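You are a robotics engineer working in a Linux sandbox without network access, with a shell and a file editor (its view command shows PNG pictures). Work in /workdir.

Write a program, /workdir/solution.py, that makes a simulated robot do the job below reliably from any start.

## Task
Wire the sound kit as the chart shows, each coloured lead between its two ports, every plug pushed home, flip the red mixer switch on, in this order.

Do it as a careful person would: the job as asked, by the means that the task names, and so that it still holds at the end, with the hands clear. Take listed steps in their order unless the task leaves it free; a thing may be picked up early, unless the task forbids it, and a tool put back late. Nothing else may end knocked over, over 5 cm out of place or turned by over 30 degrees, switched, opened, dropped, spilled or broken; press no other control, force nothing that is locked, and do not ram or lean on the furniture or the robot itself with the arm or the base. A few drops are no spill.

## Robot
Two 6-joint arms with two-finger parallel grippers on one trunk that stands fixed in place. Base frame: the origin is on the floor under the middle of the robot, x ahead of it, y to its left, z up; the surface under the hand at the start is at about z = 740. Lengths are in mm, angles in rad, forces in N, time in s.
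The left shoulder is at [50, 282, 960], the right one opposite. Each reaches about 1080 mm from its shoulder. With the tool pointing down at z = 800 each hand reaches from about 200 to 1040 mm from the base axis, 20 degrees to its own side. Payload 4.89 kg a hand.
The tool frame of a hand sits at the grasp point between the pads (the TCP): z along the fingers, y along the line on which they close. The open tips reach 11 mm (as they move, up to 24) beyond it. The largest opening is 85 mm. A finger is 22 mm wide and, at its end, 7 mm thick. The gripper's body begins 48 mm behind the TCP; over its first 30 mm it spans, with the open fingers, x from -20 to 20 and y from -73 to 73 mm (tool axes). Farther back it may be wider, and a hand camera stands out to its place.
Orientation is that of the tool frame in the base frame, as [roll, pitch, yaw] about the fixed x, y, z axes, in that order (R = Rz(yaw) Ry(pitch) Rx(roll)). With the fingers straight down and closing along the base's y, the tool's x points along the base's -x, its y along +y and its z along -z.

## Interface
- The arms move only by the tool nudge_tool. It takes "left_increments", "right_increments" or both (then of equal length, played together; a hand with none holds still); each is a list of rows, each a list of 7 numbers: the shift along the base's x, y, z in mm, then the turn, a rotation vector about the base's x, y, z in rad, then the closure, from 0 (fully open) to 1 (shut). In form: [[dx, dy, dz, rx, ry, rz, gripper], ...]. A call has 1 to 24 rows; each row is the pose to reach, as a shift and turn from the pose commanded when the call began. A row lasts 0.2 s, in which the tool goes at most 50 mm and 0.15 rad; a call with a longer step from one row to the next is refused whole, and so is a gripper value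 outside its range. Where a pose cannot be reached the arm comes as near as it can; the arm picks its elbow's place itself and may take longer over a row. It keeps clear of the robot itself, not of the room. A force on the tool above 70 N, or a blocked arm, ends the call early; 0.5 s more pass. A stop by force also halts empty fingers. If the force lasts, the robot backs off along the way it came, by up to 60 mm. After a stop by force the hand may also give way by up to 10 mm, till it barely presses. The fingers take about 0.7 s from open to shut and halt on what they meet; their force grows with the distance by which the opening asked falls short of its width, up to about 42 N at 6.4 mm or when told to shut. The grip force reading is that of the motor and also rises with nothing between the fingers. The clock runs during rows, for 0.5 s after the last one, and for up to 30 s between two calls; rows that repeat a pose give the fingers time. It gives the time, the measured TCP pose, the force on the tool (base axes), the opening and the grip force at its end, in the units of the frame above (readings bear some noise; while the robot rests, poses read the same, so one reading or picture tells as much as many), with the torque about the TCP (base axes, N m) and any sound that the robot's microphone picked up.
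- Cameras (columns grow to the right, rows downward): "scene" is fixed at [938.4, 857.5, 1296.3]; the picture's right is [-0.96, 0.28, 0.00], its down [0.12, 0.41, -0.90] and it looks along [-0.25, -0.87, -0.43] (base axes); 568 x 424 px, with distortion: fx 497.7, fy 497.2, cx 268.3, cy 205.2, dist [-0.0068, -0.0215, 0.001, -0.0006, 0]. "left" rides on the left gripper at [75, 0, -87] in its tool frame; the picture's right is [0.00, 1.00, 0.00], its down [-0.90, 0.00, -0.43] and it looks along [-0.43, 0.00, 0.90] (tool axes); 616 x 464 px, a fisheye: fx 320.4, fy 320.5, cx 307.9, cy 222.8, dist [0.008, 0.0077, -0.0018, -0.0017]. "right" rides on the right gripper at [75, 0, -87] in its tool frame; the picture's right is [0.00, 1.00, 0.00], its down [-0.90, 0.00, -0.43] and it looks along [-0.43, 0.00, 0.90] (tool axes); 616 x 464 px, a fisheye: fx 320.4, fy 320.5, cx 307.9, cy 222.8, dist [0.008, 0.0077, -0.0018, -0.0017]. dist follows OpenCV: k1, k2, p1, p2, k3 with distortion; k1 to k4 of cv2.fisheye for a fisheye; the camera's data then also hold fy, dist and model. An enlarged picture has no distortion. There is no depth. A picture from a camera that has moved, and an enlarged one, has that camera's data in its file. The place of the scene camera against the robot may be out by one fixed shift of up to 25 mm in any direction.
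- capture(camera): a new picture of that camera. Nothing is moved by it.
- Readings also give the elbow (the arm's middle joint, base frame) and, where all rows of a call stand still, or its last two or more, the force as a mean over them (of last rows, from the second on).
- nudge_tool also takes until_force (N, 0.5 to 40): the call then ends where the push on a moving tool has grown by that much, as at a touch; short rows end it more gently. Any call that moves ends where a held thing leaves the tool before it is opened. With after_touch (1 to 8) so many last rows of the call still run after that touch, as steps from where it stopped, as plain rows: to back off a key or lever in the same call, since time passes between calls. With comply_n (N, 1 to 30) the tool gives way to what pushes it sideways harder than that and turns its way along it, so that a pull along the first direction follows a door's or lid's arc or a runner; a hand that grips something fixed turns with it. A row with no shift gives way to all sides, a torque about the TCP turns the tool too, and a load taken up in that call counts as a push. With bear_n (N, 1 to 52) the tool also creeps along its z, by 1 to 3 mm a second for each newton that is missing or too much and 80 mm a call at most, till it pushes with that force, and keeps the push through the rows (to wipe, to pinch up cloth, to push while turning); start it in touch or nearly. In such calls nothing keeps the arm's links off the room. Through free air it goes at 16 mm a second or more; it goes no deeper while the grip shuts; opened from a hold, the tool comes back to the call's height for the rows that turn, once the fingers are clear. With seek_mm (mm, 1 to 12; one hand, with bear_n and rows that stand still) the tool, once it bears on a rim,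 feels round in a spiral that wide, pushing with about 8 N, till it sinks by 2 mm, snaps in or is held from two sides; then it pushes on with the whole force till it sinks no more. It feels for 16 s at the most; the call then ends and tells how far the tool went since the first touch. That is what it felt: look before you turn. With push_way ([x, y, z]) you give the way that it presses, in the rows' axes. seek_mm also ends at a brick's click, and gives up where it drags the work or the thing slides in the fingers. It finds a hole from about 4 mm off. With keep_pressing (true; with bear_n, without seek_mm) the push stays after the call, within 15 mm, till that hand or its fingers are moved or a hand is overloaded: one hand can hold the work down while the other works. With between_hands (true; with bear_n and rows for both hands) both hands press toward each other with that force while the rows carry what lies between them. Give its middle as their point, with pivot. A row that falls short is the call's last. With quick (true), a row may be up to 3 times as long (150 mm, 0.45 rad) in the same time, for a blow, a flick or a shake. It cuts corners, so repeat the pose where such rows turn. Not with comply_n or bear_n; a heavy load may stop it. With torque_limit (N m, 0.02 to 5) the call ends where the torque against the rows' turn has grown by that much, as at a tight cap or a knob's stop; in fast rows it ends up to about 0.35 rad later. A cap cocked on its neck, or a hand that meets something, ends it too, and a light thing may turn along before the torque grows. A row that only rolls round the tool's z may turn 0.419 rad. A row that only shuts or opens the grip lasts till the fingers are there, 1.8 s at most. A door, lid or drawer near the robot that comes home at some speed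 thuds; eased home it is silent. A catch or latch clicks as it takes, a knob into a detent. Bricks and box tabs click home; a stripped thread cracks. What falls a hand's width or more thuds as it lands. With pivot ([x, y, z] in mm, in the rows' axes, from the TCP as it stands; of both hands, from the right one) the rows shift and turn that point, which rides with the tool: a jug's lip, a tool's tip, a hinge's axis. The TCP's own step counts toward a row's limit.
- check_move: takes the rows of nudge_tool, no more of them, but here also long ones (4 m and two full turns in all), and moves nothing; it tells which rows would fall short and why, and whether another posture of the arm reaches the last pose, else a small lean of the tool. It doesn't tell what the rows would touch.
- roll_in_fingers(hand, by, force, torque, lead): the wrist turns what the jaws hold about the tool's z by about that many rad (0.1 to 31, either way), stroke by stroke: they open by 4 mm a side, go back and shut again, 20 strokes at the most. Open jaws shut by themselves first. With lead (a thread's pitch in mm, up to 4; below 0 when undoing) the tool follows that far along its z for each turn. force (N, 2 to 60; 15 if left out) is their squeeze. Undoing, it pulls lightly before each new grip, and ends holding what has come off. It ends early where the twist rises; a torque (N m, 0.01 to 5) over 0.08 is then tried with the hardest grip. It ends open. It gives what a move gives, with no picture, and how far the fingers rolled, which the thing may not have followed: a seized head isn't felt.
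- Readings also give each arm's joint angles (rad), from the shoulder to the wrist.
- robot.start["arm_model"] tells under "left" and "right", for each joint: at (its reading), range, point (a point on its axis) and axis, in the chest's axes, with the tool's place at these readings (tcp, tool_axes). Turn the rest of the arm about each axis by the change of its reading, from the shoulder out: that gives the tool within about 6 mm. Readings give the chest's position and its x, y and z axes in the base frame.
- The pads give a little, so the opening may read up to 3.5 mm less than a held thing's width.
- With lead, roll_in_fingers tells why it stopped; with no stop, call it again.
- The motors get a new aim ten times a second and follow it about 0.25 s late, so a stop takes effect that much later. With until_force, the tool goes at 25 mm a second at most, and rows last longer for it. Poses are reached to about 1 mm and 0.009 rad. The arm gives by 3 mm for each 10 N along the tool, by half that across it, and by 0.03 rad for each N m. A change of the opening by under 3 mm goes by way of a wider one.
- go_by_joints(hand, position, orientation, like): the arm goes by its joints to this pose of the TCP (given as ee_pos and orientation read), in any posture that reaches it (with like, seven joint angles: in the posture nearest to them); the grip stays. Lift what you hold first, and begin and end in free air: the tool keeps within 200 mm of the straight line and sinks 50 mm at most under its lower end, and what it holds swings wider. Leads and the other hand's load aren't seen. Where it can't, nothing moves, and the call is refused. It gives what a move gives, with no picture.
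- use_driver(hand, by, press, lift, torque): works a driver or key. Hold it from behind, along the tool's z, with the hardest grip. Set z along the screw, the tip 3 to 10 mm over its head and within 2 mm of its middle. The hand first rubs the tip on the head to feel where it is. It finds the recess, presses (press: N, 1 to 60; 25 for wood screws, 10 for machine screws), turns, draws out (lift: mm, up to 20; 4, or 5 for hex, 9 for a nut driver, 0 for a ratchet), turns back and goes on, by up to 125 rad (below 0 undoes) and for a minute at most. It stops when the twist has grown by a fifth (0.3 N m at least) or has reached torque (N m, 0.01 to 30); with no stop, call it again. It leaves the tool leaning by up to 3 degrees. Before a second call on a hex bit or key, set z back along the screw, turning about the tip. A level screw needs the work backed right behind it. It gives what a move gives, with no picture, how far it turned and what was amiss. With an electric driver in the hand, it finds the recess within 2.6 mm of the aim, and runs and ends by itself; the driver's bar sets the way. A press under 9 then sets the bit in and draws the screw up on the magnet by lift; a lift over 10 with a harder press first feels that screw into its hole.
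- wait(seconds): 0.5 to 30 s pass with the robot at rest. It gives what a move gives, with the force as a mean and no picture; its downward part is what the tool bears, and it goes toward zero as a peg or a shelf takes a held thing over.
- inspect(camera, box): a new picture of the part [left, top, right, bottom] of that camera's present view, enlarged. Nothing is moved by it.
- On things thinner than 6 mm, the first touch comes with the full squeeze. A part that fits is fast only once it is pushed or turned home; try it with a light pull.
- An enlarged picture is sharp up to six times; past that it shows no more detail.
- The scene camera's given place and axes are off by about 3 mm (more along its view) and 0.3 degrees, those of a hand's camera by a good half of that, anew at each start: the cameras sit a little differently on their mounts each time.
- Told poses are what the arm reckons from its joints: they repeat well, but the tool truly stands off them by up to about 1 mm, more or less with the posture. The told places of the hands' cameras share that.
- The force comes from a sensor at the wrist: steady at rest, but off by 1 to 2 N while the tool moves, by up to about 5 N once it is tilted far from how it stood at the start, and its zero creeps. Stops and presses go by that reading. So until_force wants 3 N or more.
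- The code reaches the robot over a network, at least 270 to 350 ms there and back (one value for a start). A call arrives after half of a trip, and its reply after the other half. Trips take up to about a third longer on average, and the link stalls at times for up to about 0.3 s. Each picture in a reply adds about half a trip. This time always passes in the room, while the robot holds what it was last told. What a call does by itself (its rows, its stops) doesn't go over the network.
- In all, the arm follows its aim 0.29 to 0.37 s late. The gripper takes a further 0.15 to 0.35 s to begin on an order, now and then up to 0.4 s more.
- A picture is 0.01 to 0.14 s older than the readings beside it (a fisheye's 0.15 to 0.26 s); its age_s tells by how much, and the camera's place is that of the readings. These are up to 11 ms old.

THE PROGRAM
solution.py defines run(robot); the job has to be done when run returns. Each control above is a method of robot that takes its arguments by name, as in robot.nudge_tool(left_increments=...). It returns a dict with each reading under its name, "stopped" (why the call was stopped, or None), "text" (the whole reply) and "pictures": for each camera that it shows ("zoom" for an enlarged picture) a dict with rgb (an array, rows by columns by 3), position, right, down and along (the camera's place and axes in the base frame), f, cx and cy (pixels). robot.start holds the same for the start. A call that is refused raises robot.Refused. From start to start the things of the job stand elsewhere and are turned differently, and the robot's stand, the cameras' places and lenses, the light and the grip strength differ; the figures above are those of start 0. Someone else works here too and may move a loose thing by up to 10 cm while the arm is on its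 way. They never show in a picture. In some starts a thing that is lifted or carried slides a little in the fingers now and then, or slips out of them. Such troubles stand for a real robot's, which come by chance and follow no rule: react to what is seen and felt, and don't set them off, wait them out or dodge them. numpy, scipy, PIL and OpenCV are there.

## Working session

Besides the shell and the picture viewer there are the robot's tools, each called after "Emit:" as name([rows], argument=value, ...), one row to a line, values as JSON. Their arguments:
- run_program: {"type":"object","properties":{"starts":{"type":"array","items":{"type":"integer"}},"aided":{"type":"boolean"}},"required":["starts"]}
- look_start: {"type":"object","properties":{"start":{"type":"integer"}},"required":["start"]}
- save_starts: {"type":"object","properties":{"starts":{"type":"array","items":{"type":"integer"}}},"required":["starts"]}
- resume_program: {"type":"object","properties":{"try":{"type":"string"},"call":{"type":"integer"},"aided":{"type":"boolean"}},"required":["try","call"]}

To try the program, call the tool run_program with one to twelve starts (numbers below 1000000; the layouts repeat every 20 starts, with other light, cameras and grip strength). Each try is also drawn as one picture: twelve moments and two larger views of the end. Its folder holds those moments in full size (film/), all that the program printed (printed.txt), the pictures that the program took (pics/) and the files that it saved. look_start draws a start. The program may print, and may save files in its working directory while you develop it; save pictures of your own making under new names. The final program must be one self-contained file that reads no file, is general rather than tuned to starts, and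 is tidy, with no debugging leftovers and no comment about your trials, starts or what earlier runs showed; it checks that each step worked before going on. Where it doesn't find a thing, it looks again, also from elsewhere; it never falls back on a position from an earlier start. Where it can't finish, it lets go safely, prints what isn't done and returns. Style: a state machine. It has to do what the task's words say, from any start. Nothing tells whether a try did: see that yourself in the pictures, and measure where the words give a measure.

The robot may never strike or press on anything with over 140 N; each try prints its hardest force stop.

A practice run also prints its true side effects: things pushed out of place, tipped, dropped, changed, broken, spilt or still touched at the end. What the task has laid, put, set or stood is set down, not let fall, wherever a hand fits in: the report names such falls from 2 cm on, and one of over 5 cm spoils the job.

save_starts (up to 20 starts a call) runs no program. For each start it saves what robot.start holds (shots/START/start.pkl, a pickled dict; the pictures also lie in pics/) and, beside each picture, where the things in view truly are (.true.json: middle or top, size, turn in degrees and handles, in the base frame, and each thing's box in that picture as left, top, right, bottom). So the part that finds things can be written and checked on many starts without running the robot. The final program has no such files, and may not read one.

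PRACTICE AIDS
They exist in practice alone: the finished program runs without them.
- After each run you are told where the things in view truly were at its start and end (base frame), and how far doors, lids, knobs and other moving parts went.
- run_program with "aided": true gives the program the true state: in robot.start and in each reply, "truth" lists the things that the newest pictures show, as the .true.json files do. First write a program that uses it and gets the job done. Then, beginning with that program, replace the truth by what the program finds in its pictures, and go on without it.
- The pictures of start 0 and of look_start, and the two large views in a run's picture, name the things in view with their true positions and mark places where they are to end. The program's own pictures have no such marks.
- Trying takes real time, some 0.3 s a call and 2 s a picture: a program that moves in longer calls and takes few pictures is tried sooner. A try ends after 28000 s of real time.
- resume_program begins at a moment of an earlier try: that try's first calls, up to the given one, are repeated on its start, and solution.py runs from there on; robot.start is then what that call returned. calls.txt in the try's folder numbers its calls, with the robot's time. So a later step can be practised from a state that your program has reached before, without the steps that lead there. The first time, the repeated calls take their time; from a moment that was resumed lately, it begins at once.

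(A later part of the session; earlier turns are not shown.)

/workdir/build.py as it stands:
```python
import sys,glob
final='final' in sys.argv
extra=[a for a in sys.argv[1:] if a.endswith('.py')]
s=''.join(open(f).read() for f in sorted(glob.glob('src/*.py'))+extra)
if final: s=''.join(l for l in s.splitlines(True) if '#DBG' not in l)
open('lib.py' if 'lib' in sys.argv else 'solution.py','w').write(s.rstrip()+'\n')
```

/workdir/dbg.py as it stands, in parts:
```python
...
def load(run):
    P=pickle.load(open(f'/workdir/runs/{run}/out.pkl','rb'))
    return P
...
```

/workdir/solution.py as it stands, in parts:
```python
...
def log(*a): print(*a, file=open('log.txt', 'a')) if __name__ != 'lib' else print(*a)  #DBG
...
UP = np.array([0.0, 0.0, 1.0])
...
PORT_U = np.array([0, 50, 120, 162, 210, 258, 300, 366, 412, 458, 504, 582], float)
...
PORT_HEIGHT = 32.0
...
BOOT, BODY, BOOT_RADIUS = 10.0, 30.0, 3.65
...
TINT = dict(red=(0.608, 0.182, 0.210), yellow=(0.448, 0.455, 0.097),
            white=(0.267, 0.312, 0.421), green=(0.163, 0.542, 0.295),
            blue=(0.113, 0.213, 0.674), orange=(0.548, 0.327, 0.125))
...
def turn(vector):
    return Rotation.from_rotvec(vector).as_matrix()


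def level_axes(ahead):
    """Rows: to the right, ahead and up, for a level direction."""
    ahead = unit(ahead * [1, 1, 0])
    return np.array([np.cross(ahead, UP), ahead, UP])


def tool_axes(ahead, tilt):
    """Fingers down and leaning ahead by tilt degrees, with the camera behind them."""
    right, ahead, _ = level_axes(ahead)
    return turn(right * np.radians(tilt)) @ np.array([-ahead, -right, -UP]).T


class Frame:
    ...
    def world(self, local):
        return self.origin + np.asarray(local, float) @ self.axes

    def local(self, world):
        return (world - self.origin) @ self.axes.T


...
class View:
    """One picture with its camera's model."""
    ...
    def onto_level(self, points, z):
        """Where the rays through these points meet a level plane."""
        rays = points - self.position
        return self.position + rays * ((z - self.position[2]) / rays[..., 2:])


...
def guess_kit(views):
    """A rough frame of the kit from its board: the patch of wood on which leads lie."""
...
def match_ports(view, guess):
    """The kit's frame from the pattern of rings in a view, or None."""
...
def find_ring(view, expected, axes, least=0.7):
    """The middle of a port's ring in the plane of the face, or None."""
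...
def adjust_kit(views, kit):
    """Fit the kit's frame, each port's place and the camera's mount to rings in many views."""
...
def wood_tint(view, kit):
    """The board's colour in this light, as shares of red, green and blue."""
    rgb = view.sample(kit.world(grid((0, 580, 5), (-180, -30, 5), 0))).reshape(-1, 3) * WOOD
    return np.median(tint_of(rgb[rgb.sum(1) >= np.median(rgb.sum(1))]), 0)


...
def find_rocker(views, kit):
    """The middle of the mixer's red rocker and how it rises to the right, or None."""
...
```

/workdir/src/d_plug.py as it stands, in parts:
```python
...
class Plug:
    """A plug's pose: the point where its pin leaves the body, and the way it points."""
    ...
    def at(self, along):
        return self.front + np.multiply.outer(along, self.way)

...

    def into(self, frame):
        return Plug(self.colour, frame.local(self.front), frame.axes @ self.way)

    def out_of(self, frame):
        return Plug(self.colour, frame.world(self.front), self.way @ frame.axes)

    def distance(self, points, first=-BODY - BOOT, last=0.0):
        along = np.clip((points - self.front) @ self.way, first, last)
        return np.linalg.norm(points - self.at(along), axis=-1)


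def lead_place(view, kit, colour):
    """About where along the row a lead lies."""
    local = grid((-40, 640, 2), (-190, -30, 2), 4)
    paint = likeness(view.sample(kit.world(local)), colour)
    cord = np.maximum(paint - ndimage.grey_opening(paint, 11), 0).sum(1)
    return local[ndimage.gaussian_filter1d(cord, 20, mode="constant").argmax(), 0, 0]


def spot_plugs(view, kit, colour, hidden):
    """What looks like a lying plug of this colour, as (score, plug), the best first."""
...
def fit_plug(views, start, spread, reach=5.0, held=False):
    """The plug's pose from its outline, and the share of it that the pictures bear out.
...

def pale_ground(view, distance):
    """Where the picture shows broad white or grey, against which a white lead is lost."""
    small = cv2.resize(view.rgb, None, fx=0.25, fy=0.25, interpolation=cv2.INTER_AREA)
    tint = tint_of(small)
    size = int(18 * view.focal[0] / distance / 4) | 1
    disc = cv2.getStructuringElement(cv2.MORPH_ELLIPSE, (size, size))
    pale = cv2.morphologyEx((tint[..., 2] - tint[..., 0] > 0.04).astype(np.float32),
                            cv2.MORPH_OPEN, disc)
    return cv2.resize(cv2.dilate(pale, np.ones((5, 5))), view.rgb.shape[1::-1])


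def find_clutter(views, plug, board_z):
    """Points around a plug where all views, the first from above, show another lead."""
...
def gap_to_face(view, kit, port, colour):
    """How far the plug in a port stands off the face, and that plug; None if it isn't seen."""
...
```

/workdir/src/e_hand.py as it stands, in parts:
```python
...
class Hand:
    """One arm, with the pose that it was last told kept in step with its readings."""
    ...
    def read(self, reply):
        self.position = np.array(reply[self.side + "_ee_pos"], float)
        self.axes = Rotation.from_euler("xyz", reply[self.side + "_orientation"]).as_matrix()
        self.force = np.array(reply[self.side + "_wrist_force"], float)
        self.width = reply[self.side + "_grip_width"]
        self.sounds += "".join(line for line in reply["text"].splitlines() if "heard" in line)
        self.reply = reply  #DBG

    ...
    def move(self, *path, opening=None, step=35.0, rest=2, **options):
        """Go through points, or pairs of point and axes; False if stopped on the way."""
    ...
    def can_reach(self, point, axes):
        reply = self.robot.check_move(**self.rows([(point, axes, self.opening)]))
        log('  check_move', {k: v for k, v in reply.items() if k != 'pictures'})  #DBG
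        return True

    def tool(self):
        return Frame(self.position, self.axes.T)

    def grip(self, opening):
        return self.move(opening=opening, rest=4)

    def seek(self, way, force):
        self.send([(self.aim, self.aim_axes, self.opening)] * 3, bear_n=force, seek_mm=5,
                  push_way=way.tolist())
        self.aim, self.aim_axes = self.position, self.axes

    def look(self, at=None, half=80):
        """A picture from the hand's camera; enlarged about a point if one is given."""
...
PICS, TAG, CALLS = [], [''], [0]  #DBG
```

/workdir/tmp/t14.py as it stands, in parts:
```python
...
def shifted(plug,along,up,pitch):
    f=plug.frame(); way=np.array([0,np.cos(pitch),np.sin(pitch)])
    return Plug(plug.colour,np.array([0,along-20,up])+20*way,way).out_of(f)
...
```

```bash
cd /workdir && python3 - <<'E'
s=open('src/e_hand.py').read()
s=s.replace('''        log('  check_move', {k: v for k, v in reply.items() if k != 'pictures'})  #DBG
        return True
''','''        return "fall short" not in reply["text"]
''')
open('src/e_hand.py','w').write(s)
s=open('src/d_plug.py').read()
s=s.replace('''    def into(self, frame):''','''    def shifted(self, along, pitch):
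        """This plug slid along its axis and rocked about the middle of the grip."""
        way = np.array([0, np.cos(pitch), np.sin(pitch)])
        return Plug(self.colour, [0, along - 20, 0] + 20 * way, way).out_of(self.frame())

    def into(self, frame):''')
s=s.replace('''def pale_ground(''','''def fit_held_plug(view, expected):
    """The plug between the pads, where it was gripped or wherever it has slid, and its share."""
    plug, share = fit_plug([view], expected, [1.2, 1.2, 0.5, 0.01, 0.03], 2, held=True)
    if share < 0.8:
        fits = [fit_plug([view], expected.shifted(along, pitch), [1.2, 4, 2, 0.01, 0.12], 3.5, True)
                for along in (0, -5, 5, -10, 10) for pitch in (0, -0.2, 0.2)]
        slid = max(fits, key=lambda fit: fit[1] - np.linalg.norm(fit[0].at(20) - expected.at(20)) / 200)
        if slid[1] >= 0.8:
            return slid
    return plug, share


def pale_ground(''')
open('src/d_plug.py','w').write(s)
E
cat > src/f_job.py <<'E'
# ---------------------------------------------------------------- the job

TILT = 20.0                     # lean of the fingers, which keeps the gripper off the devices
GRIP_BACK = 26.0                # from a plug's front back to the TCP
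CARRY_HEIGHT, SAFE_HEIGHT = 54.0, 130.0
HOME_GAP = 1.8                  # the most that a plug which is home seems to stand off the face
PARKED = np.array([330.0, -480.0, 1120.0])
LOOKOUTS = np.array([[500.0, 50.0, 1180.0], [700.0, 200.0, 1150.0], [600.0, -100.0, 1150.0]])


class GiveUp(Exception):
    pass


def report(job, what, plug, view, share):  #DBG
    k = job.kit; w = k.axes @ plug.way  #DBG
    line = f'  {what} #{view.index} {plug.colour} {k.local(plug.front).round(1)} yaw {np.degrees(np.arctan2(w[0], w[1])):.1f} pitch {np.degrees(np.arcsin(w[2])):.1f} share {share:.2f}'  #DBG
    ts = [t for t in PICS[view.index]['truth'] or [] if t['name'] == plug.colour + ' plug']  #DBG
    if ts:  #DBG
        c = plug.at((plug.pin - 40) / 2); t = min(ts, key=lambda t: np.linalg.norm(t['centre'] - c))  #DBG
        line += f" | err {(k.axes @ (c - t['centre'])).round(1)} tilt {t.get('tilt')}"  #DBG
    PICS[view.index].update(kit=(k.origin, k.axes), plug=(plug.colour, plug.front, plug.way), what=what)  #DBG
    log(line)  #DBG
#DBG
#DBG
def plan_landing(plug, clutter, point, axes, least_slide):
    """How far behind the grip the fingers come down clear of other leads, and how wide open."""
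    ahead = level_axes(plug.way)[1]

    def hits(slide, opening):
        along, across, _ = abs(Frame(point - slide * ahead, axes.T).local(clutter)).T
        return np.sum((along < 13) & (across < opening / 2 + 7))

    plans = itertools.product(range(least_slide, 55, 3), 2 * plug.radius + np.array([13, 8]))
    plan = min(plans, key=lambda p: hits(*p) + 0.1 * hits(0, p[1]) + 0.15 * p[0] - 0.8 * p[1])
    log('  plan', plan, 'hits', hits(*plan), 'direct', hits(0, 2 * plug.radius + 13), 'of', len(clutter))  #DBG
    return plan


def covered_length(plug, clutter):
    """How far a plug has to be drawn back to come out from under other leads."""
    across, along, _ = plug.frame().local(clutter).T
    over = along[(abs(across) < plug.radius + 2) & (along > -BODY - BOOT) & (along < plug.pin)]
    return min(plug.pin + 6 - np.percentile(over, 10), 70) if len(over) > 12 else 0.0


class Job:
    """The state machine: each state does one step, checks it and gives the next state."""

    def __init__(self, robot):
        self.robot, self.hand, self.tries = robot, Hand(robot, "left"), collections.Counter()
        self.overviews = [View(picture) for picture in robot.start["pictures"].values()]
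        self.kit = self.ports = self.wiring = None
        self.places, self.order, self.false_plugs = {}, [], []
        self.port = self.plug = self.survey = self.clutter = self.held = self.mouth = None
        self.home, self.snapped, self.checked, self.switched_on = set(), set(), False, False

    def run(self):
        state, ending = self.park_right_hand, False
        while state:
            TAG[0] = state.__name__; log(f'{self.hand.reply["clock"]:.0f}', TAG[0], self.port, len(PICS), CALLS[0])  #DBG
            try:
                state = state()
            except (GiveUp, self.robot.Refused) as trouble:
                print("Stopped:", trouble)
                state, ending = None if ending else self.finish, True
        self.tell()

    def tell(self):
        loose = [port + 1 for port in range(len(PORT_U)) if port not in self.home]
        if loose:
            print("Not done: no plug is home in ports", loose, "(from the left).")
        if not self.switched_on:
            print("Not done: the mixer is not switched on.")
        if self.switched_on and not loose:
            print("All plugs are home and the mixer is on.")

    # ------------------------------------------------------------ helpers

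    def attempt(self, what, most):
        """Count a try at something, from 0; give up when the allowed ones are spent."""
        self.tries[what] += 1
        if self.tries[what] > most:
            raise GiveUp("could not " + what)
        return self.tries[what] - 1

    def option(self, what, options):
        """The next way of trying something."""
        return options[self.attempt(what, len(options))]

    def facing(self, yaw=0.0, tilt=TILT):
        return tool_axes(turn(UP * np.radians(yaw)) @ self.kit.axes[1], tilt)

    def height(self, point):
        return point[2] - self.kit.origin[2]

    def above(self, point, height):
        return np.array([*point[:2], self.kit.origin[2] + height])

    def travel(self, to, axes, height=SAFE_HEIGHT):
        """Take the empty hand somewhere, over the top of everything."""
        hand = self.hand
        if self.height(hand.aim) < height - 35:
            hand.move(self.above(hand.aim, height), rest=0)
        path = [self.above(hand.aim, height)] if self.height(hand.aim) < height - 5 else []
        path += [(self.above(to, height), axes)] if self.height(to) < height - 5 else []
        if not hand.move(*path, (to, axes), opening=85.0, step=45, rest=3):
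            self.attempt("move the arm freely", 6)

    def grasp_pose(self, plug, tilt):
        """The tool's pose with the pads on the plug's body and the tips just off the ground."""
        point, lean = plug.at(-GRIP_BACK), np.radians(tilt)
        tips = 24 * np.cos(lean) + 11 * np.sin(lean)
        ground = min(self.height(point) - plug.radius + 2, 0)
        height = max(ground + 1.2, self.height(point) - 9.3) + tips
        return self.above(point, height), tool_axes(plug.way, tilt)

    def take_hold(self):
        """Shut the fingers; True if they hold the plug's body, whose pose in them is noted."""
        self.hand.grip(0)
        log('  grip', self.hand.width, self.hand.force.round(1))  #DBG
        held = self.plug.into(self.hand.tool())
        self.held = Plug(held.colour, held.front * [1, 0, 1], held.way * [1, 0, 1])
        return self.holds_body()

    def holds_body(self):
        return abs(self.hand.width - 2 * self.plug.radius) < 1.3

    def let_go(self):
        self.hand.grip(2 * self.plug.radius + 11)
        self.held = None
        self.hand.move(self.hand.aim - 45 * self.hand.aim_axes[:, 2], step=15, rest=0)

    def held_tilt(self):
        """The lean of the fingers at which the held plug is level."""
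        return np.degrees(np.arcsin(self.held.way[2]))

    def pose_for(self, front):
        """The tool's pose that puts the held plug's front there, pointing into the kit."""
        axes = self.facing(0, self.held_tilt())
        return front - axes @ self.held.front, axes

    def pin_depth(self):
        """How far the held plug's pin is in the port."""
        return (self.held.out_of(self.hand.tool()).at(self.plug.pin) - self.mouth) @ self.kit.axes[1]

    def plug_in(self, port):
        return Plug(self.wiring[port], self.ports[port], self.kit.axes[1])

    # ------------------------------------------------------------ states: the kit

    def park_right_hand(self):
        Hand(self.robot, "right").move(PARKED, step=45, rest=0)
        return self.find_board

    def find_board(self):
        lookout = self.option("find the board", [None, *LOOKOUTS])
        if lookout is not None:
            self.hand.move(np.append(self.hand.aim[:2], lookout[2]),
                           (lookout, tool_axes(lookout, 0)), step=45, rest=3)
            self.overviews.append(self.hand.look())
        self.kit = guess_kit(self.overviews)
        return self.find_ports if self.kit else self.find_board

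    def find_ports(self):
        attempt = self.attempt("find the ports", 12)
        self.travel(self.kit.world([(291, 220, 360)[attempt % 3], -130, 200]), self.facing())
        view = self.hand.look()
        kit = match_ports(view, self.kit)
        if kit is None:
            return self.find_board if attempt % 3 == 2 else self.find_ports
        self.kit, self.hand.wood = kit, wood_tint(view, kit)
        return self.measure_kit

    def measure_kit(self):
        hand, shift = self.hand, self.option("measure the kit", (0, 25, -25))
        views = [hand.look()]
        for u, n, yaw, tilt in [(545, -90, -30, 20), (430, -90, 35, 20), (330, -110, 0, 0),
                                (250, -70, 0, 45), (140, -100, -30, 25), (25, -90, 25, 20)]:
            self.travel(self.kit.world([u + shift + 72 * np.tan(np.radians(yaw)), n, SAFE_HEIGHT]),
                        self.facing(yaw, tilt))
            views.append(hand.look(self.kit.world([u, 0, PORT_HEIGHT]), 130))
        fit = adjust_kit(views, self.kit)
        if fit is None:
            return self.find_ports
        hand.mount_error, self.kit, self.ports = fit
        self.places = {colour: lead_place(views[0], self.kit, colour) for colour in TINT}
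        log('  places', self.places)  #DBG
        return self.read_chart

    def read_chart(self):
        place = self.option("read the chart", [(290, -100, 300), (250, -130, 250), (330, -60, 330),
                                               (290, -160, 340)])
        self.travel(self.kit.world(place), self.facing(0, 65))
        self.wiring = read_chart(self.hand.look(self.kit.world([290, 230, 160]), 150), self.kit)
        if self.wiring is None:
            return self.read_chart

        def turn_of(colour):
            """Each lead moves into room that those before it have left."""
            goal = np.mean([u for u, c in zip(PORT_U, self.wiring) if c == colour])
            return -goal if goal > self.places[colour] else goal

        self.order = sorted(TINT, key=turn_of)
        return self.choose_plug

    def follow_kit(self):
        """After a surprise, see whether the whole kit has been moved."""
        self.travel(self.kit.world([291, -130, 200]), self.facing())
        kit = match_ports(self.hand.look(), self.kit)
        if kit is not None:
            kit.origin[2] = self.kit.origin[2]
            ports = kit.world(self.kit.local(self.ports))
            log('  kit moved', np.linalg.norm(ports - self.ports, axis=1).max().round(1))  #DBG
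            if np.linalg.norm(ports - self.ports, axis=1).max() > 8:
                self.kit, self.ports = kit, ports
        return self.choose_plug

    # ------------------------------------------------------------ states: one plug

    def choose_plug(self):
        empty = [port for port in range(len(PORT_U)) if port not in self.home]
        if not empty:
            return self.switch_on if self.checked else self.check_wiring
        colour = min((self.wiring[port] for port in empty), key=self.order.index)
        ports = [port for port in empty if self.wiring[port] == colour]
        self.attempt(f"plug in the {colour} lead", 16)
        u, n = [(0, -110), (-70, -160), (70, -130), (0, -230)][self.tries["misses"] % 4]
        self.travel(self.kit.world([np.clip(self.places[colour] + u, 60, 580), n, 170]),
                    self.facing(0, 5))
        self.survey = self.hand.look()
        spots = spot_plugs(self.survey, self.kit, colour, map(self.plug_in, self.home))
        spots = [(score, plug) for score, plug in spots
                 if not any(other.colour == colour and other.distance(plug.at(-15)) < 8
                            for other in self.false_plugs)]
        plugs = [plug for score, plug in spots[:len(ports)] if score > 0.7 * spots[0][0]]
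        if not plugs:
            self.false_plugs = []
            return self.miss(colour)
        places = [self.kit.local(plug.front)[0] for plug in plugs]
        if np.mean(PORT_U[ports]) > np.mean(places):
            self.plug, self.port = plugs[np.argmax(places)], ports[-1]
        else:
            self.plug, self.port = plugs[np.argmin(places)], ports[0]
        return self.measure_plug

    def miss(self, colour):
        """Look from elsewhere next time; after a round of that, the other leads go first."""
        self.tries["misses"] += 1
        if self.tries["misses"] % 4 == 0:
            self.order.sort(key=colour.__eq__)
        return self.follow_kit

    def measure_plug(self):
        plug, views = self.plug, []
        right, ahead, _ = self.kit.axes @ plug.way
        yaw = np.clip(np.degrees(np.arctan2(-right, ahead)), -75, 75)
        frame = Frame(self.above(plug.at(-GRIP_BACK), 0), level_axes(self.facing(yaw)[:, 2]))
        for *place, tilt in [(40, 32, 112, 5), (-45, -85, 102, TILT), (0, 0, 102, TILT)]:
            self.travel(frame.world(place), self.facing(yaw, tilt), 102 if views else SAFE_HEIGHT)
            views.append(self.hand.look(plug.at(-25), 130))
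        fits = []
        for lift in (0, -9, 12, 25):
            start = Plug(plug.colour, self.survey.onto_level(plug.front, plug.front[2] + lift), plug.way)
            fits.append(fit_plug(views, start, [5, 5, 4, 0.2, 0.15]))
            if fits[-1][1] > 0.7:
                break
        self.plug, share = max(fits, key=lambda fit: fit[1])
        report(self, 'lying', self.plug, views[-1], share)  #DBG
        if share < 0.35:
            self.false_plugs.append(plug)
            return self.miss(plug.colour)
        self.places[plug.colour] = self.kit.local(self.plug.front)[0]
        self.false_plugs, self.tries["misses"] = [], 0
        self.clutter = find_clutter(views, self.plug, self.kit.origin[2])
        return self.grasp

    def grasp(self):
        """Come down where no other lead is in the way, slide along to the body and grip it."""
        hand, plug = self.hand, self.plug
        point, axes = self.grasp_pose(plug, TILT)
        over_devices = self.kit.local(point + axes @ hand.camera.origin)[1] > -45
        if over_devices or not hand.can_reach(point, axes):
            point, axes = self.grasp_pose(plug, 0)
        least_slide = (0, 0, 21, 36)[self.tries["bad grips"] % 4]
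        slide, opening = plan_landing(plug, self.clutter, point, axes, least_slide)
        ahead = level_axes(plug.way)[1]
        landing = point - slide * ahead + 4 * UP
        hand.move((self.above(landing, 102), axes), landing - 50 * axes[:, 2], opening=opening, rest=3)
        if not hand.move(landing, point + 4 * UP, point, step=5, until_force=8):
            log('  blocked', hand.force.round(1), (level_axes(ahead) @ (hand.position - point)).round(1))  #DBG
            hand.move(hand.aim + 3 * UP)
        if self.take_hold():
            self.tries["bad grips"] = 0
            return self.carry
        self.tries["bad grips"] += 1
        if 1.5 < hand.width < 2 * plug.radius:
            hand.move(hand.aim + 5 * UP, hand.aim + 5 * UP - 35 * ahead, step=10)
            return self.lay_down
        self.let_go()
        return self.follow_kit

    def carry(self):
        hand, kit, plug = self.hand, self.kit, self.plug
        back = max(covered_length(plug, self.clutter), kit.local(plug.at(plug.pin))[1] + 8)
        clear = hand.aim + 5 * UP * (self.height(plug.front) < 20)
        drawn = clear - back * level_axes(plug.way)[1]
        tilt = np.clip(self.held_tilt(), 5, 35)
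        axes = self.facing(0, tilt)
        point = self.ports[self.port] - 62 * kit.axes[1] - axes @ self.held.front
        lift = (CARRY_HEIGHT - PORT_HEIGHT) * UP
        hand.move(*[clear, drawn] * (back > 0), np.append(drawn[:2], (point + lift)[2]),
                  (point + lift, axes), point, step=20, rest=3)
        log('  carried', round(back), hand.width, hand.force.round(1))  #DBG
        if self.holds_body() and np.linalg.norm(hand.position - point) < 8:
            return self.line_up
        return self.lay_down

    def line_up(self):
        """See how the plug sits in the fingers and where the port is."""
        hand, kit, port = self.hand, self.kit, self.ports[self.port]
        doubts = self.attempt(f"line up at port {self.port + 1}", 8)
        view = hand.look(self.held.out_of(hand.tool()).front, 85)
        plug, share = fit_held_plug(view, self.held.out_of(view.tool))
        report(self, 'held', plug, view, share)  #DBG
        log('  slid', (self.held.out_of(view.tool).frame().local(plug.at(-20)) + [0, 20, 0]).round(1), round(np.degrees(np.arcsin(plug.into(view.tool).way[2])) - self.held_tilt(), 1))  #DBG
        self.held = plug.into(view.tool)
        ring = find_ring(view, port, kit.axes, 0.5)
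        log('  ring', None if ring is None else (kit.axes @ (ring - port)).round(1))  #DBG
        sits_well = 5 < self.held_tilt() < 35 and 20 < self.held.front @ self.held.way - 0 < 99
        point, _ = self.pose_for(port)
        sits_well = 5 < self.held_tilt() < 35 and 21 < (port - point) @ kit.axes[1] < 36
        if not sits_well or ((share < 0.75 or ring is None) and doubts % 3 < 2):
            return self.lay_down
        self.mouth = port if ring is None else (ring + view.onto_level(ring, port[2])) / 2
        return self.enter_port

    def enter_port(self):
        hand, into, pin = self.hand, self.kit.axes[1], self.plug.pin
        point, axes = self.pose_for(self.mouth)
        hand.move((point - (pin + 6) * into, axes), step=15)
        hand.sounds = ""
        free = hand.move(point - (pin - 9) * into, step=1.0, until_force=7, rest=0)
        log('  entry', free, round(self.pin_depth(), 1), (self.kit.axes @ (hand.position - point)).round(1), (self.kit.axes @ hand.force).round(1))  #DBG
        if not free and self.holds_body():
            hand.seek(into, 15)
            log('  seek', round(self.pin_depth(), 1), (self.kit.axes @ (hand.position - point)).round(1), (self.kit.axes @ hand.force).round(1), hand.reply['stopped'])  #DBG
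        return self.push_home if self.pin_depth() > 5 or not self.holds_body() else self.lay_down

    def push_home(self):
        """Push till the plug has snapped in and bears on the face."""
        hand, into = self.hand, self.kit.axes[1]
        if self.holds_body():
            hand.move(hand.aim + into * max(self.plug.pin - self.pin_depth() + 3, 0), step=3)
        for _ in range(8):
            push = -hand.force @ into
            log('  push', round(self.pin_depth() - self.plug.pin, 1), (self.kit.axes @ hand.force).round(1), hand.sounds)  #DBG
            if push > (9 if "snap" in hand.sounds else 22) or not self.holds_body():
                break
            hand.move(hand.aim + 1.5 * into, rest=1)
        if "snap" in hand.sounds:
            self.snapped.add(self.port)
        elif self.holds_body() and self.port not in self.snapped:
            return self.lay_down
        hand.move(hand.aim + into * ((hand.position - hand.aim) @ into + 1), rest=1)
        self.let_go()
        return self.check_plug

    def check_plug(self):
        """Look whether the plug in the port stands against the face."""
        port, into = self.ports[self.port], self.kit.axes[1]
        for side, height in [(0, 95), (25, 110)]:
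            self.travel(self.above(port + [side, -38, 0] @ self.kit.axes, height), self.facing(), 95)
            seen = gap_to_face(self.hand.look(port - 15 * into, 70), self.kit, port,
                               self.wiring[self.port])
            if seen is not None and seen[0] < HOME_GAP + self.tries[f"seat plug {self.port + 1}"]:
                self.home.add(self.port)
                return self.choose_plug
        self.home.discard(self.port)
        if seen is None or seen[0] > 5:
            self.snapped.discard(self.port)
        if seen is None:
            self.places[self.wiring[self.port]] = PORT_U[self.port]
            return self.follow_kit
        self.plug = seen[1]
        return self.regrip

    def regrip(self):
        """Take hold again of a plug that is in its port but not home."""
        hand, plug = self.hand, self.plug
        self.attempt(f"seat plug {self.port + 1}", 3)
        self.mouth = self.ports[self.port]
        point, axes = self.grasp_pose(plug, TILT)
        hand.move((point - 45 * axes[:, 2], axes), opening=2 * plug.radius + 11, rest=4)
        hand.move(point, step=5, until_force=8)
        hand.sounds = ""
        self.take_hold()
        return self.push_home

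    def lay_down(self):
        """Draw what the fingers hold clear of the ports, set it on the board and let go."""
        hand, kit = self.hand, self.kit
        self.places[self.plug.colour] = kit.local(hand.position)[0]
        if hand.width > 1.5:
            back = max(kit.local(hand.aim)[1] + 85, 0)
            hand.move(hand.aim - back * kit.axes[1], step=8)
            hand.move(self.above(hand.aim, 27), step=5, until_force=8)
        self.let_go()
        return self.follow_kit

    # ------------------------------------------------------------ states: the end

    def check_wiring(self):
        """Look over all plugs once more; one that seems loose gets a close look."""
        for ports in np.arange(len(PORT_U))[::-1].reshape(4, 3).tolist():
            ports = [port for port in ports if not self.tries["checked", port]]
            if not ports:
                continue
            middle = self.ports[ports].mean(0)
            self.travel(middle + [0, -20, 100] @ self.kit.axes, self.facing())
            view = self.hand.look(middle - 15 * self.kit.axes[1], 150)
            for self.port in ports:
                self.tries["checked", self.port] += 1
                seen = gap_to_face(view, self.kit, self.ports[self.port], self.wiring[self.port])
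                if seen is None or seen[0] > HOME_GAP:
                    return self.check_plug
        self.checked = True
        return self.switch_on

    def switch_on(self):
        """Look at the rocker, and press its raised end till it lies the other way."""
        hand, kit, views = self.hand, self.kit, []
        shift = self.option("switch the mixer on", (0, 0, 25, -25, 0))
        for n, z, tilt in [(-70, SAFE_HEIGHT, 45), (40, 160, 15)]:
            self.travel(kit.world([260 + shift, n, z]), self.facing(0, tilt))
            views.append(hand.look(kit.world([260, 45, 85]), 110))
        rocker = find_rocker(views, kit)
        if rocker is None:
            return self.switch_on
        middle, slope = rocker
        if slope < -0.05:
            self.switched_on = True
            return self.finish
        point = middle + [15, 2, 26.3] @ kit.axes
        hand.move((point + 25 * UP, self.facing()), opening=0, rest=6)
        hand.sounds = ""  #DBG
        hand.move(point - 6 * UP, step=1.5, until_force=10)
        log('  press', (hand.position - point).round(1), hand.force.round(1), hand.sounds)  #DBG
        hand.move(point + 40 * UP)
        return self.switch_on

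    def finish(self):
        if self.held is not None:
            self.lay_down()
        if self.kit is not None:
            self.travel(self.kit.world([290, -200, 300]), self.facing())


def run(robot):
    atexit.register(lambda: None)  #DBG
    job = Job(robot)  #DBG
    try: job.run()  #DBG
    finally: pickle.dump(PICS, open('out.pkl', 'wb')); pickle.dump({k: (v.origin, v.axes) if k == 'kit' and v else v for k, v in dict(kit=job.kit, ports=job.ports, mount=job.hand.mount_error, wood=job.hand.wood, wiring=job.wiring, order=job.order).items()}, open('state.pkl', 'wb'))  #DBG
    return  #DBG
    Job(robot).run()
E
python3 - <<'E'
s=open('/workdir/src/f_job.py').read()
s=s.replace("        sits_well = 5 < self.held_tilt() < 35 and 20 < self.held.front @ self.held.way - 0 < 99\n","").replace("    atexit.register(lambda: None)  #DBG\n","")
open('/workdir/src/f_job.py','w').write(s)
E
cat > mkresume.py <<'E'
"""mkresume.py RUN STATE PORT home... : builds solution.py that starts in STATE with the kit of RUN."""
import sys,subprocess,os
subprocess.run('python3 build.py lib',shell=True)
from dbg import *
run,state,port=sys.argv[1:4]; home=[int(a) for a in sys.argv[4:] if a.isdigit()]
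if os.path.exists(f'runs/{run}/state.pkl'): S=pickle.load(open(f'runs/{run}/state.pkl','rb'))
else:
    P=load(run); p=[p for p in P if 'kit' in p][-1]; kit=Frame(*p['kit'])
    S=dict(kit=p['kit'],ports=kit.world(np.array([[u,0,32] for u in PORT_U])),mount=p['mount'],wood=p['wood'],
      wiring=['red','yellow','red','yellow','blue','white','green','blue','white','green','orange','orange'],order=['orange','white','yellow','red','blue','green'])
L=lambda a: f'np.array({np.array(a).tolist()})'
open('tmp/resume.py','w').write(f'''
class Resumed:
    def __init__(self, robot):
        self.r = robot; self.start = robot.capture(camera='left')
    def __getattr__(self, k): return getattr(self.r, k)
def run(robot):
    job = Job(Resumed(robot))
    job.kit = Frame({L(S['kit'][0])}, {L(S['kit'][1])}); job.ports = {L(S['ports'])}
    job.hand.mount_error = {L(S['mount'])}; job.hand.wood = {L(S['wood'])}
    job.wiring = {S['wiring']}; job.order = {S['order']}
    job.places = dict(yellow=15, white=127, red=239, orange=351, blue=463, green=575)
    job.home = set({home}); job.snapped = set({home}); job.port = {port}
    job.park_right_hand = job.{state}
    if 'hook' in globals(): hook(job)
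    try: job.run()
    finally: pickle.dump(PICS, open('out.pkl', 'wb'))
''')
subprocess.run('python3 build.py '+' '.join(a for a in sys.argv[4:] if a.endswith('.py'))+' tmp/resume.py',shell=True)
E
python3 mkresume.py 011_start1 choose_plug 9 0 1 2 3 4 5 6 7 8 10 11 && python3 -c "import ast;ast.parse(open('solution.py').read())"; grep -n "choose_plug" runs/011_start1/printed.txt | tail -9
```

```text
195:457 choose_plug 7 69 222
213:500 choose_plug 6 75 242
221:526 choose_plug 9 79 254
230:554 choose_plug 9 83 267
238:580 choose_plug 9 87 280
245:606 choose_plug 9 91 293
252:631 choose_plug 9 95 306
259:658 choose_plug 9 99 319
266:684 choose_plug 9 103 332
```

Emit:
resume_program(try="011_start1", call=254, aided=true)

```text
start 1: the program crashed; ended at 527 s after 1 calls; force stops 0; side effects: orange lead is still touched; picture: runs/013_start1/film.png
truly, at the start (base frame, mm): red lead middle [698.0, 126.0, 752.0]; red plug middle [796.0, 63.0, 756.0], turned -136.0 degrees; red plug middle [759.0, 27.0, 756.0], turned -136.0 degrees; yellow lead middle [858.0, 283.0, 752.0]; yellow plug middle [956.0, 220.0, 756.0], turned -136.0 degrees; yellow plug middle [919.0, 183.0, 756.0], turned -136.0 degrees; blue lead middle [538.0, -31.0, 752.0]; blue plug middle [630.0, -88.0, 755.0], turned -136.0 degrees; blue plug middle [593.0, -125.0, 755.0], turned -136.0 degrees; white lead middle [778.0, 204.0, 752.0]; white plug middle [876.0, 141.0, 756.0], turned -136.0 degrees; white plug middle [839.0, 105.0, 756.0], turned -136.0 degrees; green lead middle [458.0, -110.0, 752.0]; green plug middle [556.0, -172.0, 756.0], turned -136.0 degrees; green plug middle [519.0, -209.0, 756.0], turned -136.0 degrees; orange lead middle [618.0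, 48.0, 752.0]
truly, at the end (base frame, mm): red lead middle [874.0, 204.0, 767.0]; red plug middle [994.0, 166.0, 781.0], turned -135.0 degrees; red plug middle [909.0, 81.0, 781.0], turned -136.0 degrees; yellow lead middle [842.0, 171.0, 765.0]; yellow plug middle [959.0, 130.0, 781.0], turned -136.0 degrees; yellow plug middle [878.0, 52.0, 781.0], turned -136.0 degrees; blue lead middle [713.0, 41.0, 767.0]; blue plug middle [839.0, 24.0, 781.0], turned -135.0 degrees; blue plug middle [727.0, -85.0, 781.0], turned -136.0 degrees; white lead middle [686.0, 12.0, 768.0]; white plug middle [810.0, -15.0, 781.0], turned -136.0 degrees; white plug middle [700.0, -123.0, 781.0], turned -136.0 degrees; green lead middle [625.0, -57.0, 767.0]; green plug middle [780.0, -45.0, 781.0], turned -135.0 degrees; green plug middle [535.0, -212.0, 756.0], turned 153.0 degrees; orange lead middle [543.0, -126.0, 760.0]
Traceback (most recent call last):
  File "solution.py", line 1139, in run
    job = Job(Resumed(robot))
  File "solution.py", line 720, in __init__
    self.robot, self.hand, self.tries = robot, Hand(robot, "left"), collections.Counter()
                                               ~~~~^^^^^^^^^^^^^^^
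  File "solution.py", line 582, in __init__
    self.read(robot.start)
    ~~~~~~~~~^^^^^^^^^^^^^
  File "solution.py", line 589, in read
    self.position = np.array(reply[self.side + "_ee_pos"], float)
                             ~~~~~^^^^^^^^^^^^^^^^^^^^^^^
KeyError: 'left_ee_pos'
```

```bash
cd /workdir && sed -i "s/self.start = robot.capture(camera='left')/self.start = dict(robot.start, pictures=robot.capture(camera='left')['pictures'])/" mkresume.py && python3 mkresume.py 011_start1 choose_plug 9 0 1 2 3 4 5 6 7 8 10 11
```

```text
(no output)
```

Emit:
resume_program(try="011_start1", call=254, aided=true)

```text
start 1: the program crashed; ended at 554 s after 14 calls; force stops 0; side effects: green lead b is still touched; orange lead is still touched; picture: runs/014_start1/film.png
truly, at the start (base frame, mm): red lead middle [698.0, 126.0, 752.0]; red plug middle [796.0, 63.0, 756.0], turned -136.0 degrees; red plug middle [759.0, 27.0, 756.0], turned -136.0 degrees; yellow lead middle [858.0, 283.0, 752.0]; yellow plug middle [956.0, 220.0, 756.0], turned -136.0 degrees; yellow plug middle [919.0, 183.0, 756.0], turned -136.0 degrees; blue lead middle [538.0, -31.0, 752.0]; blue plug middle [630.0, -88.0, 755.0], turned -136.0 degrees; blue plug middle [593.0, -125.0, 755.0], turned -136.0 degrees; white lead middle [778.0, 204.0, 752.0]; white plug middle [876.0, 141.0, 756.0], turned -136.0 degrees; white plug middle [839.0, 105.0, 756.0], turned -136.0 degrees; green lead middle [458.0, -110.0, 752.0]; green plug middle [556.0, -172.0, 756.0], turned -136.0 degrees; green plug middle [519.0, -209.0, 756.0], turned -136.0 degrees; orange lead middle [618.0, 48.0, 752.0]
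truly, at the end (base frame, mm): red lead middle [874.0, 204.0, 767.0]; red plug middle [994.0, 166.0, 781.0], turned -135.0 degrees; red plug middle [909.0, 81.0, 781.0], turned -136.0 degrees; yellow lead middle [842.0, 171.0, 765.0]; yellow plug middle [959.0, 130.0, 781.0], turned -136.0 degrees; yellow plug middle [878.0, 52.0, 781.0], turned -136.0 degrees; blue lead middle [713.0, 41.0, 767.0]; blue plug middle [838.0, 24.0, 781.0], turned -135.0 degrees; blue plug middle [727.0, -85.0, 781.0], turned -136.0 degrees; white lead middle [686.0, 12.0, 768.0]; white plug middle [810.0, -15.0, 781.0], turned -136.0 degrees; white plug middle [700.0, -123.0, 781.0], turned -136.0 degrees; green lead middle [623.0, -57.0, 767.0]; green plug middle [780.0, -45.0, 781.0], turned -135.0 degrees; green plug middle [534.0, -211.0, 756.0], turned 153.0 degrees; orange lead middle [530.0, -138.0, 761.0]
Traceback (most recent call last):
  File "solution.py", line 1147, in run
    try: job.run()
         ~~~~~~~^^
  File "solution.py", line 732, in run
    state = state()
  File "solution.py", line 981, in carry
    hand.move(*[clear, drawn] * (back > 0), np.append(drawn[:2], (point + lift)[2]),
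               ~~~~~~~~~~~~~~~^~~~~~~~~~~~
TypeError: can't multiply sequence by non-int of type 'numpy.bool'
```

```bash
cd /workdir && cat runs/014_start1/log.txt && python3 - <<'E'
s=open('src/f_job.py').read()
s=s.replace('''        back = max(covered_length(plug, self.clutter), kit.local(plug.at(plug.pin))[1] + 8)
''','''        back = max(covered_length(plug, self.clutter), kit.local(plug.at(plug.pin))[1] + 8, 0)
''').replace('''        hand.move(*[clear, drawn] * (back > 0), np.append(drawn[:2], (point + lift)[2]),
                  (point + lift, axes), point, step=20, rest=3)''','''        hand.move(clear, drawn, np.append(drawn[:2], (point + lift)[2]), (point + lift, axes), point,
                  step=20, rest=3)''')
open('src/f_job.py','w').write(s)
E
python3 mkresume.py 011_start1 choose_plug 9 0 1 2 3 4 5 6 7 8 10 11
```

```text
526 choose_plug 9 0 0
  LAG [-1.5 -1.4 -3.5]
  LAG [-1.  -1.4 -1.7]
   spot green [599. -55.   7.] 70.0 0.65
532 measure_plug 9 1 3
  lying #3 green [597.8 -56.1   7. ] yaw 71.6 pitch 0.2 share 0.72 | err [0.7 0.5 0. ] tilt 90
543 grasp 9 4 9
  plan (33, np.float64(27.0)) hits 0 direct 127 of 1410
  grip 14.0 [ 0.7 -0.4  0.9]
554 carry 9 4 12
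```

Emit:
resume_program(try="011_start1", call=254, aided=true)

```text
start 1: the program ran to its end; ended at 616 s after 45 calls; force stops 0; side effects: none; picture: runs/015_start1/film.png
truly, at the start (base frame, mm): red lead middle [698.0, 126.0, 752.0]; red plug middle [796.0, 63.0, 756.0], turned -136.0 degrees; red plug middle [759.0, 27.0, 756.0], turned -136.0 degrees; yellow lead middle [858.0, 283.0, 752.0]; yellow plug middle [956.0, 220.0, 756.0], turned -136.0 degrees; yellow plug middle [919.0, 183.0, 756.0], turned -136.0 degrees; blue lead middle [538.0, -31.0, 752.0]; blue plug middle [630.0, -88.0, 755.0], turned -136.0 degrees; blue plug middle [593.0, -125.0, 755.0], turned -136.0 degrees; white lead middle [778.0, 204.0, 752.0]; white plug middle [876.0, 141.0, 756.0], turned -136.0 degrees; white plug middle [839.0, 105.0, 756.0], turned -136.0 degrees; green lead middle [458.0, -110.0, 752.0]; green plug middle [556.0, -172.0, 756.0], turned -136.0 degrees; green plug middle [519.0, -209.0, 756.0], turned -136.0 degrees; orange lead middle [618.0, 48.0, 752.0]
truly, at the end (base frame, mm): red lead middle [874.0, 204.0, 767.0]; red plug middle [994.0, 166.0, 781.0], turned -135.0 degrees; red plug middle [909.0, 81.0, 781.0], turned -136.0 degrees; yellow lead middle [842.0, 171.0, 765.0]; yellow plug middle [959.0, 130.0, 781.0], turned -136.0 degrees; yellow plug middle [878.0, 52.0, 781.0], turned -136.0 degrees; blue lead middle [713.0, 41.0, 767.0]; blue plug middle [838.0, 24.0, 781.0], turned -135.0 degrees; blue plug middle [727.0, -85.0, 781.0], turned -136.0 degrees; white lead middle [686.0, 12.0, 768.0]; white plug middle [810.0, -15.0, 781.0], turned -136.0 degrees; white plug middle [700.0, -123.0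, 781.0], turned -136.0 degrees; green lead middle [643.0, -28.0, 769.0]; green plug middle [780.0, -45.0, 781.0], turned -135.0 degrees; green plug middle [667.0, -155.0, 781.0], turned -136.0 degrees; orange lead middle [537.0, -129.0, 763.0]
All plugs are home and the mixer is on.
```

```bash
cd /workdir; cat runs/015_start1/log.txt; python3 dbg.py 015_start1 4 0.6 1 2 3 4 5 6 7 8
```

```text
526 choose_plug 9 0 0
  LAG [-1.5 -1.4 -3.5]
  LAG [-1.  -1.4 -1.7]
   spot green [599. -55.   7.] 70.0 0.65
532 measure_plug 9 1 3
  lying #3 green [597.9 -56.2   7.1] yaw 71.6 pitch 0.2 share 0.75 | err [0.7 0.4 0.1] tilt 90
543 grasp 9 4 9
  plan (33, np.float64(27.0)) hits 0 direct 125 of 1418
  grip 14.0 [0.5 0.  1. ]
554 carry 9 4 12
  carried 60 14.0 [ 0.2 -0.2  1.2]
559 line_up 9 4 13
  held #4 green [457.1 -61.6  31.7] yaw 0.3 pitch 0.4 share 1.00 | err [ 0.3  1.5 -0.4] tilt 90
  slid [-1.2  0.4  0.1] -0.4
  ring [-0.4 -0.   0.4]
559 enter_port 9 5 14
  entry True 8.4 [ -0.4 -21.7  -0. ] [-3.  -1.4  1.2]
565 push_home 9 5 16
  push 1.1 [-3.7 -9.2  3.4] heard: snap
574 check_plug 9 5 20
  gap #5 green -0.2 share 1.00 ring [-0.3  1.5  0. ]
576 choose_plug 9 6 22
576 check_wiring 9 6 22
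  gap #6 orange 0.3 share 0.71 ring [-0.1  1.6  0. ]
  gap #6 orange 0.0 share 0.71 ring [-0.2  1.5  0. ]
  gap #6 green -0.1 share 0.82 ring [-0.1  1.5  0. ]
  gap #7 white -0.0 share 1.00 ring [-0.2  2.3  0. ]
  gap #7 blue 0.0 share 0.96 ring [-0.3  2.3  0. ]
  gap #7 green 0.4 share 0.89 ring [-0.3  2.4  0. ]
  gap #8 white 0.8 share 1.00 ring [-0.1  2.3  0. ]
  gap #8 blue 0.5 share 1.00 ring [-0.1  2.3  0. ]
  gap #8 yellow 0.8 share 0.75 ring [-0.1  2.4  0. ]
  gap #9 red 0.2 share 0.96 ring [-0.2  2.4  0. ]
  gap #9 yellow -0.0 share 0.68 ring [-0.5  2.3  0. ]
  gap #9 red 0.9 share 0.96 ring [-0.6  2.1  0. ]
590 switch_on 0 10 31
  rocker 4837 [279.9  48.6  81.2] [264.4  30.4  70.4] [295.6  66.4  92. ] 0.134
  press [ 0.  -0.1  1. ] [-0.4 -1.4  3.4] heard: click
606 switch_on 0 12 38
  rocker 4432 [281.1  48.4  81.3] [266.8  30.4  70.4] [296.8  65.2  92. ] -0.212
612 finish 0 14 42
```

```bash
cd /workdir && python3 build.py
```

```text
(no output)
```

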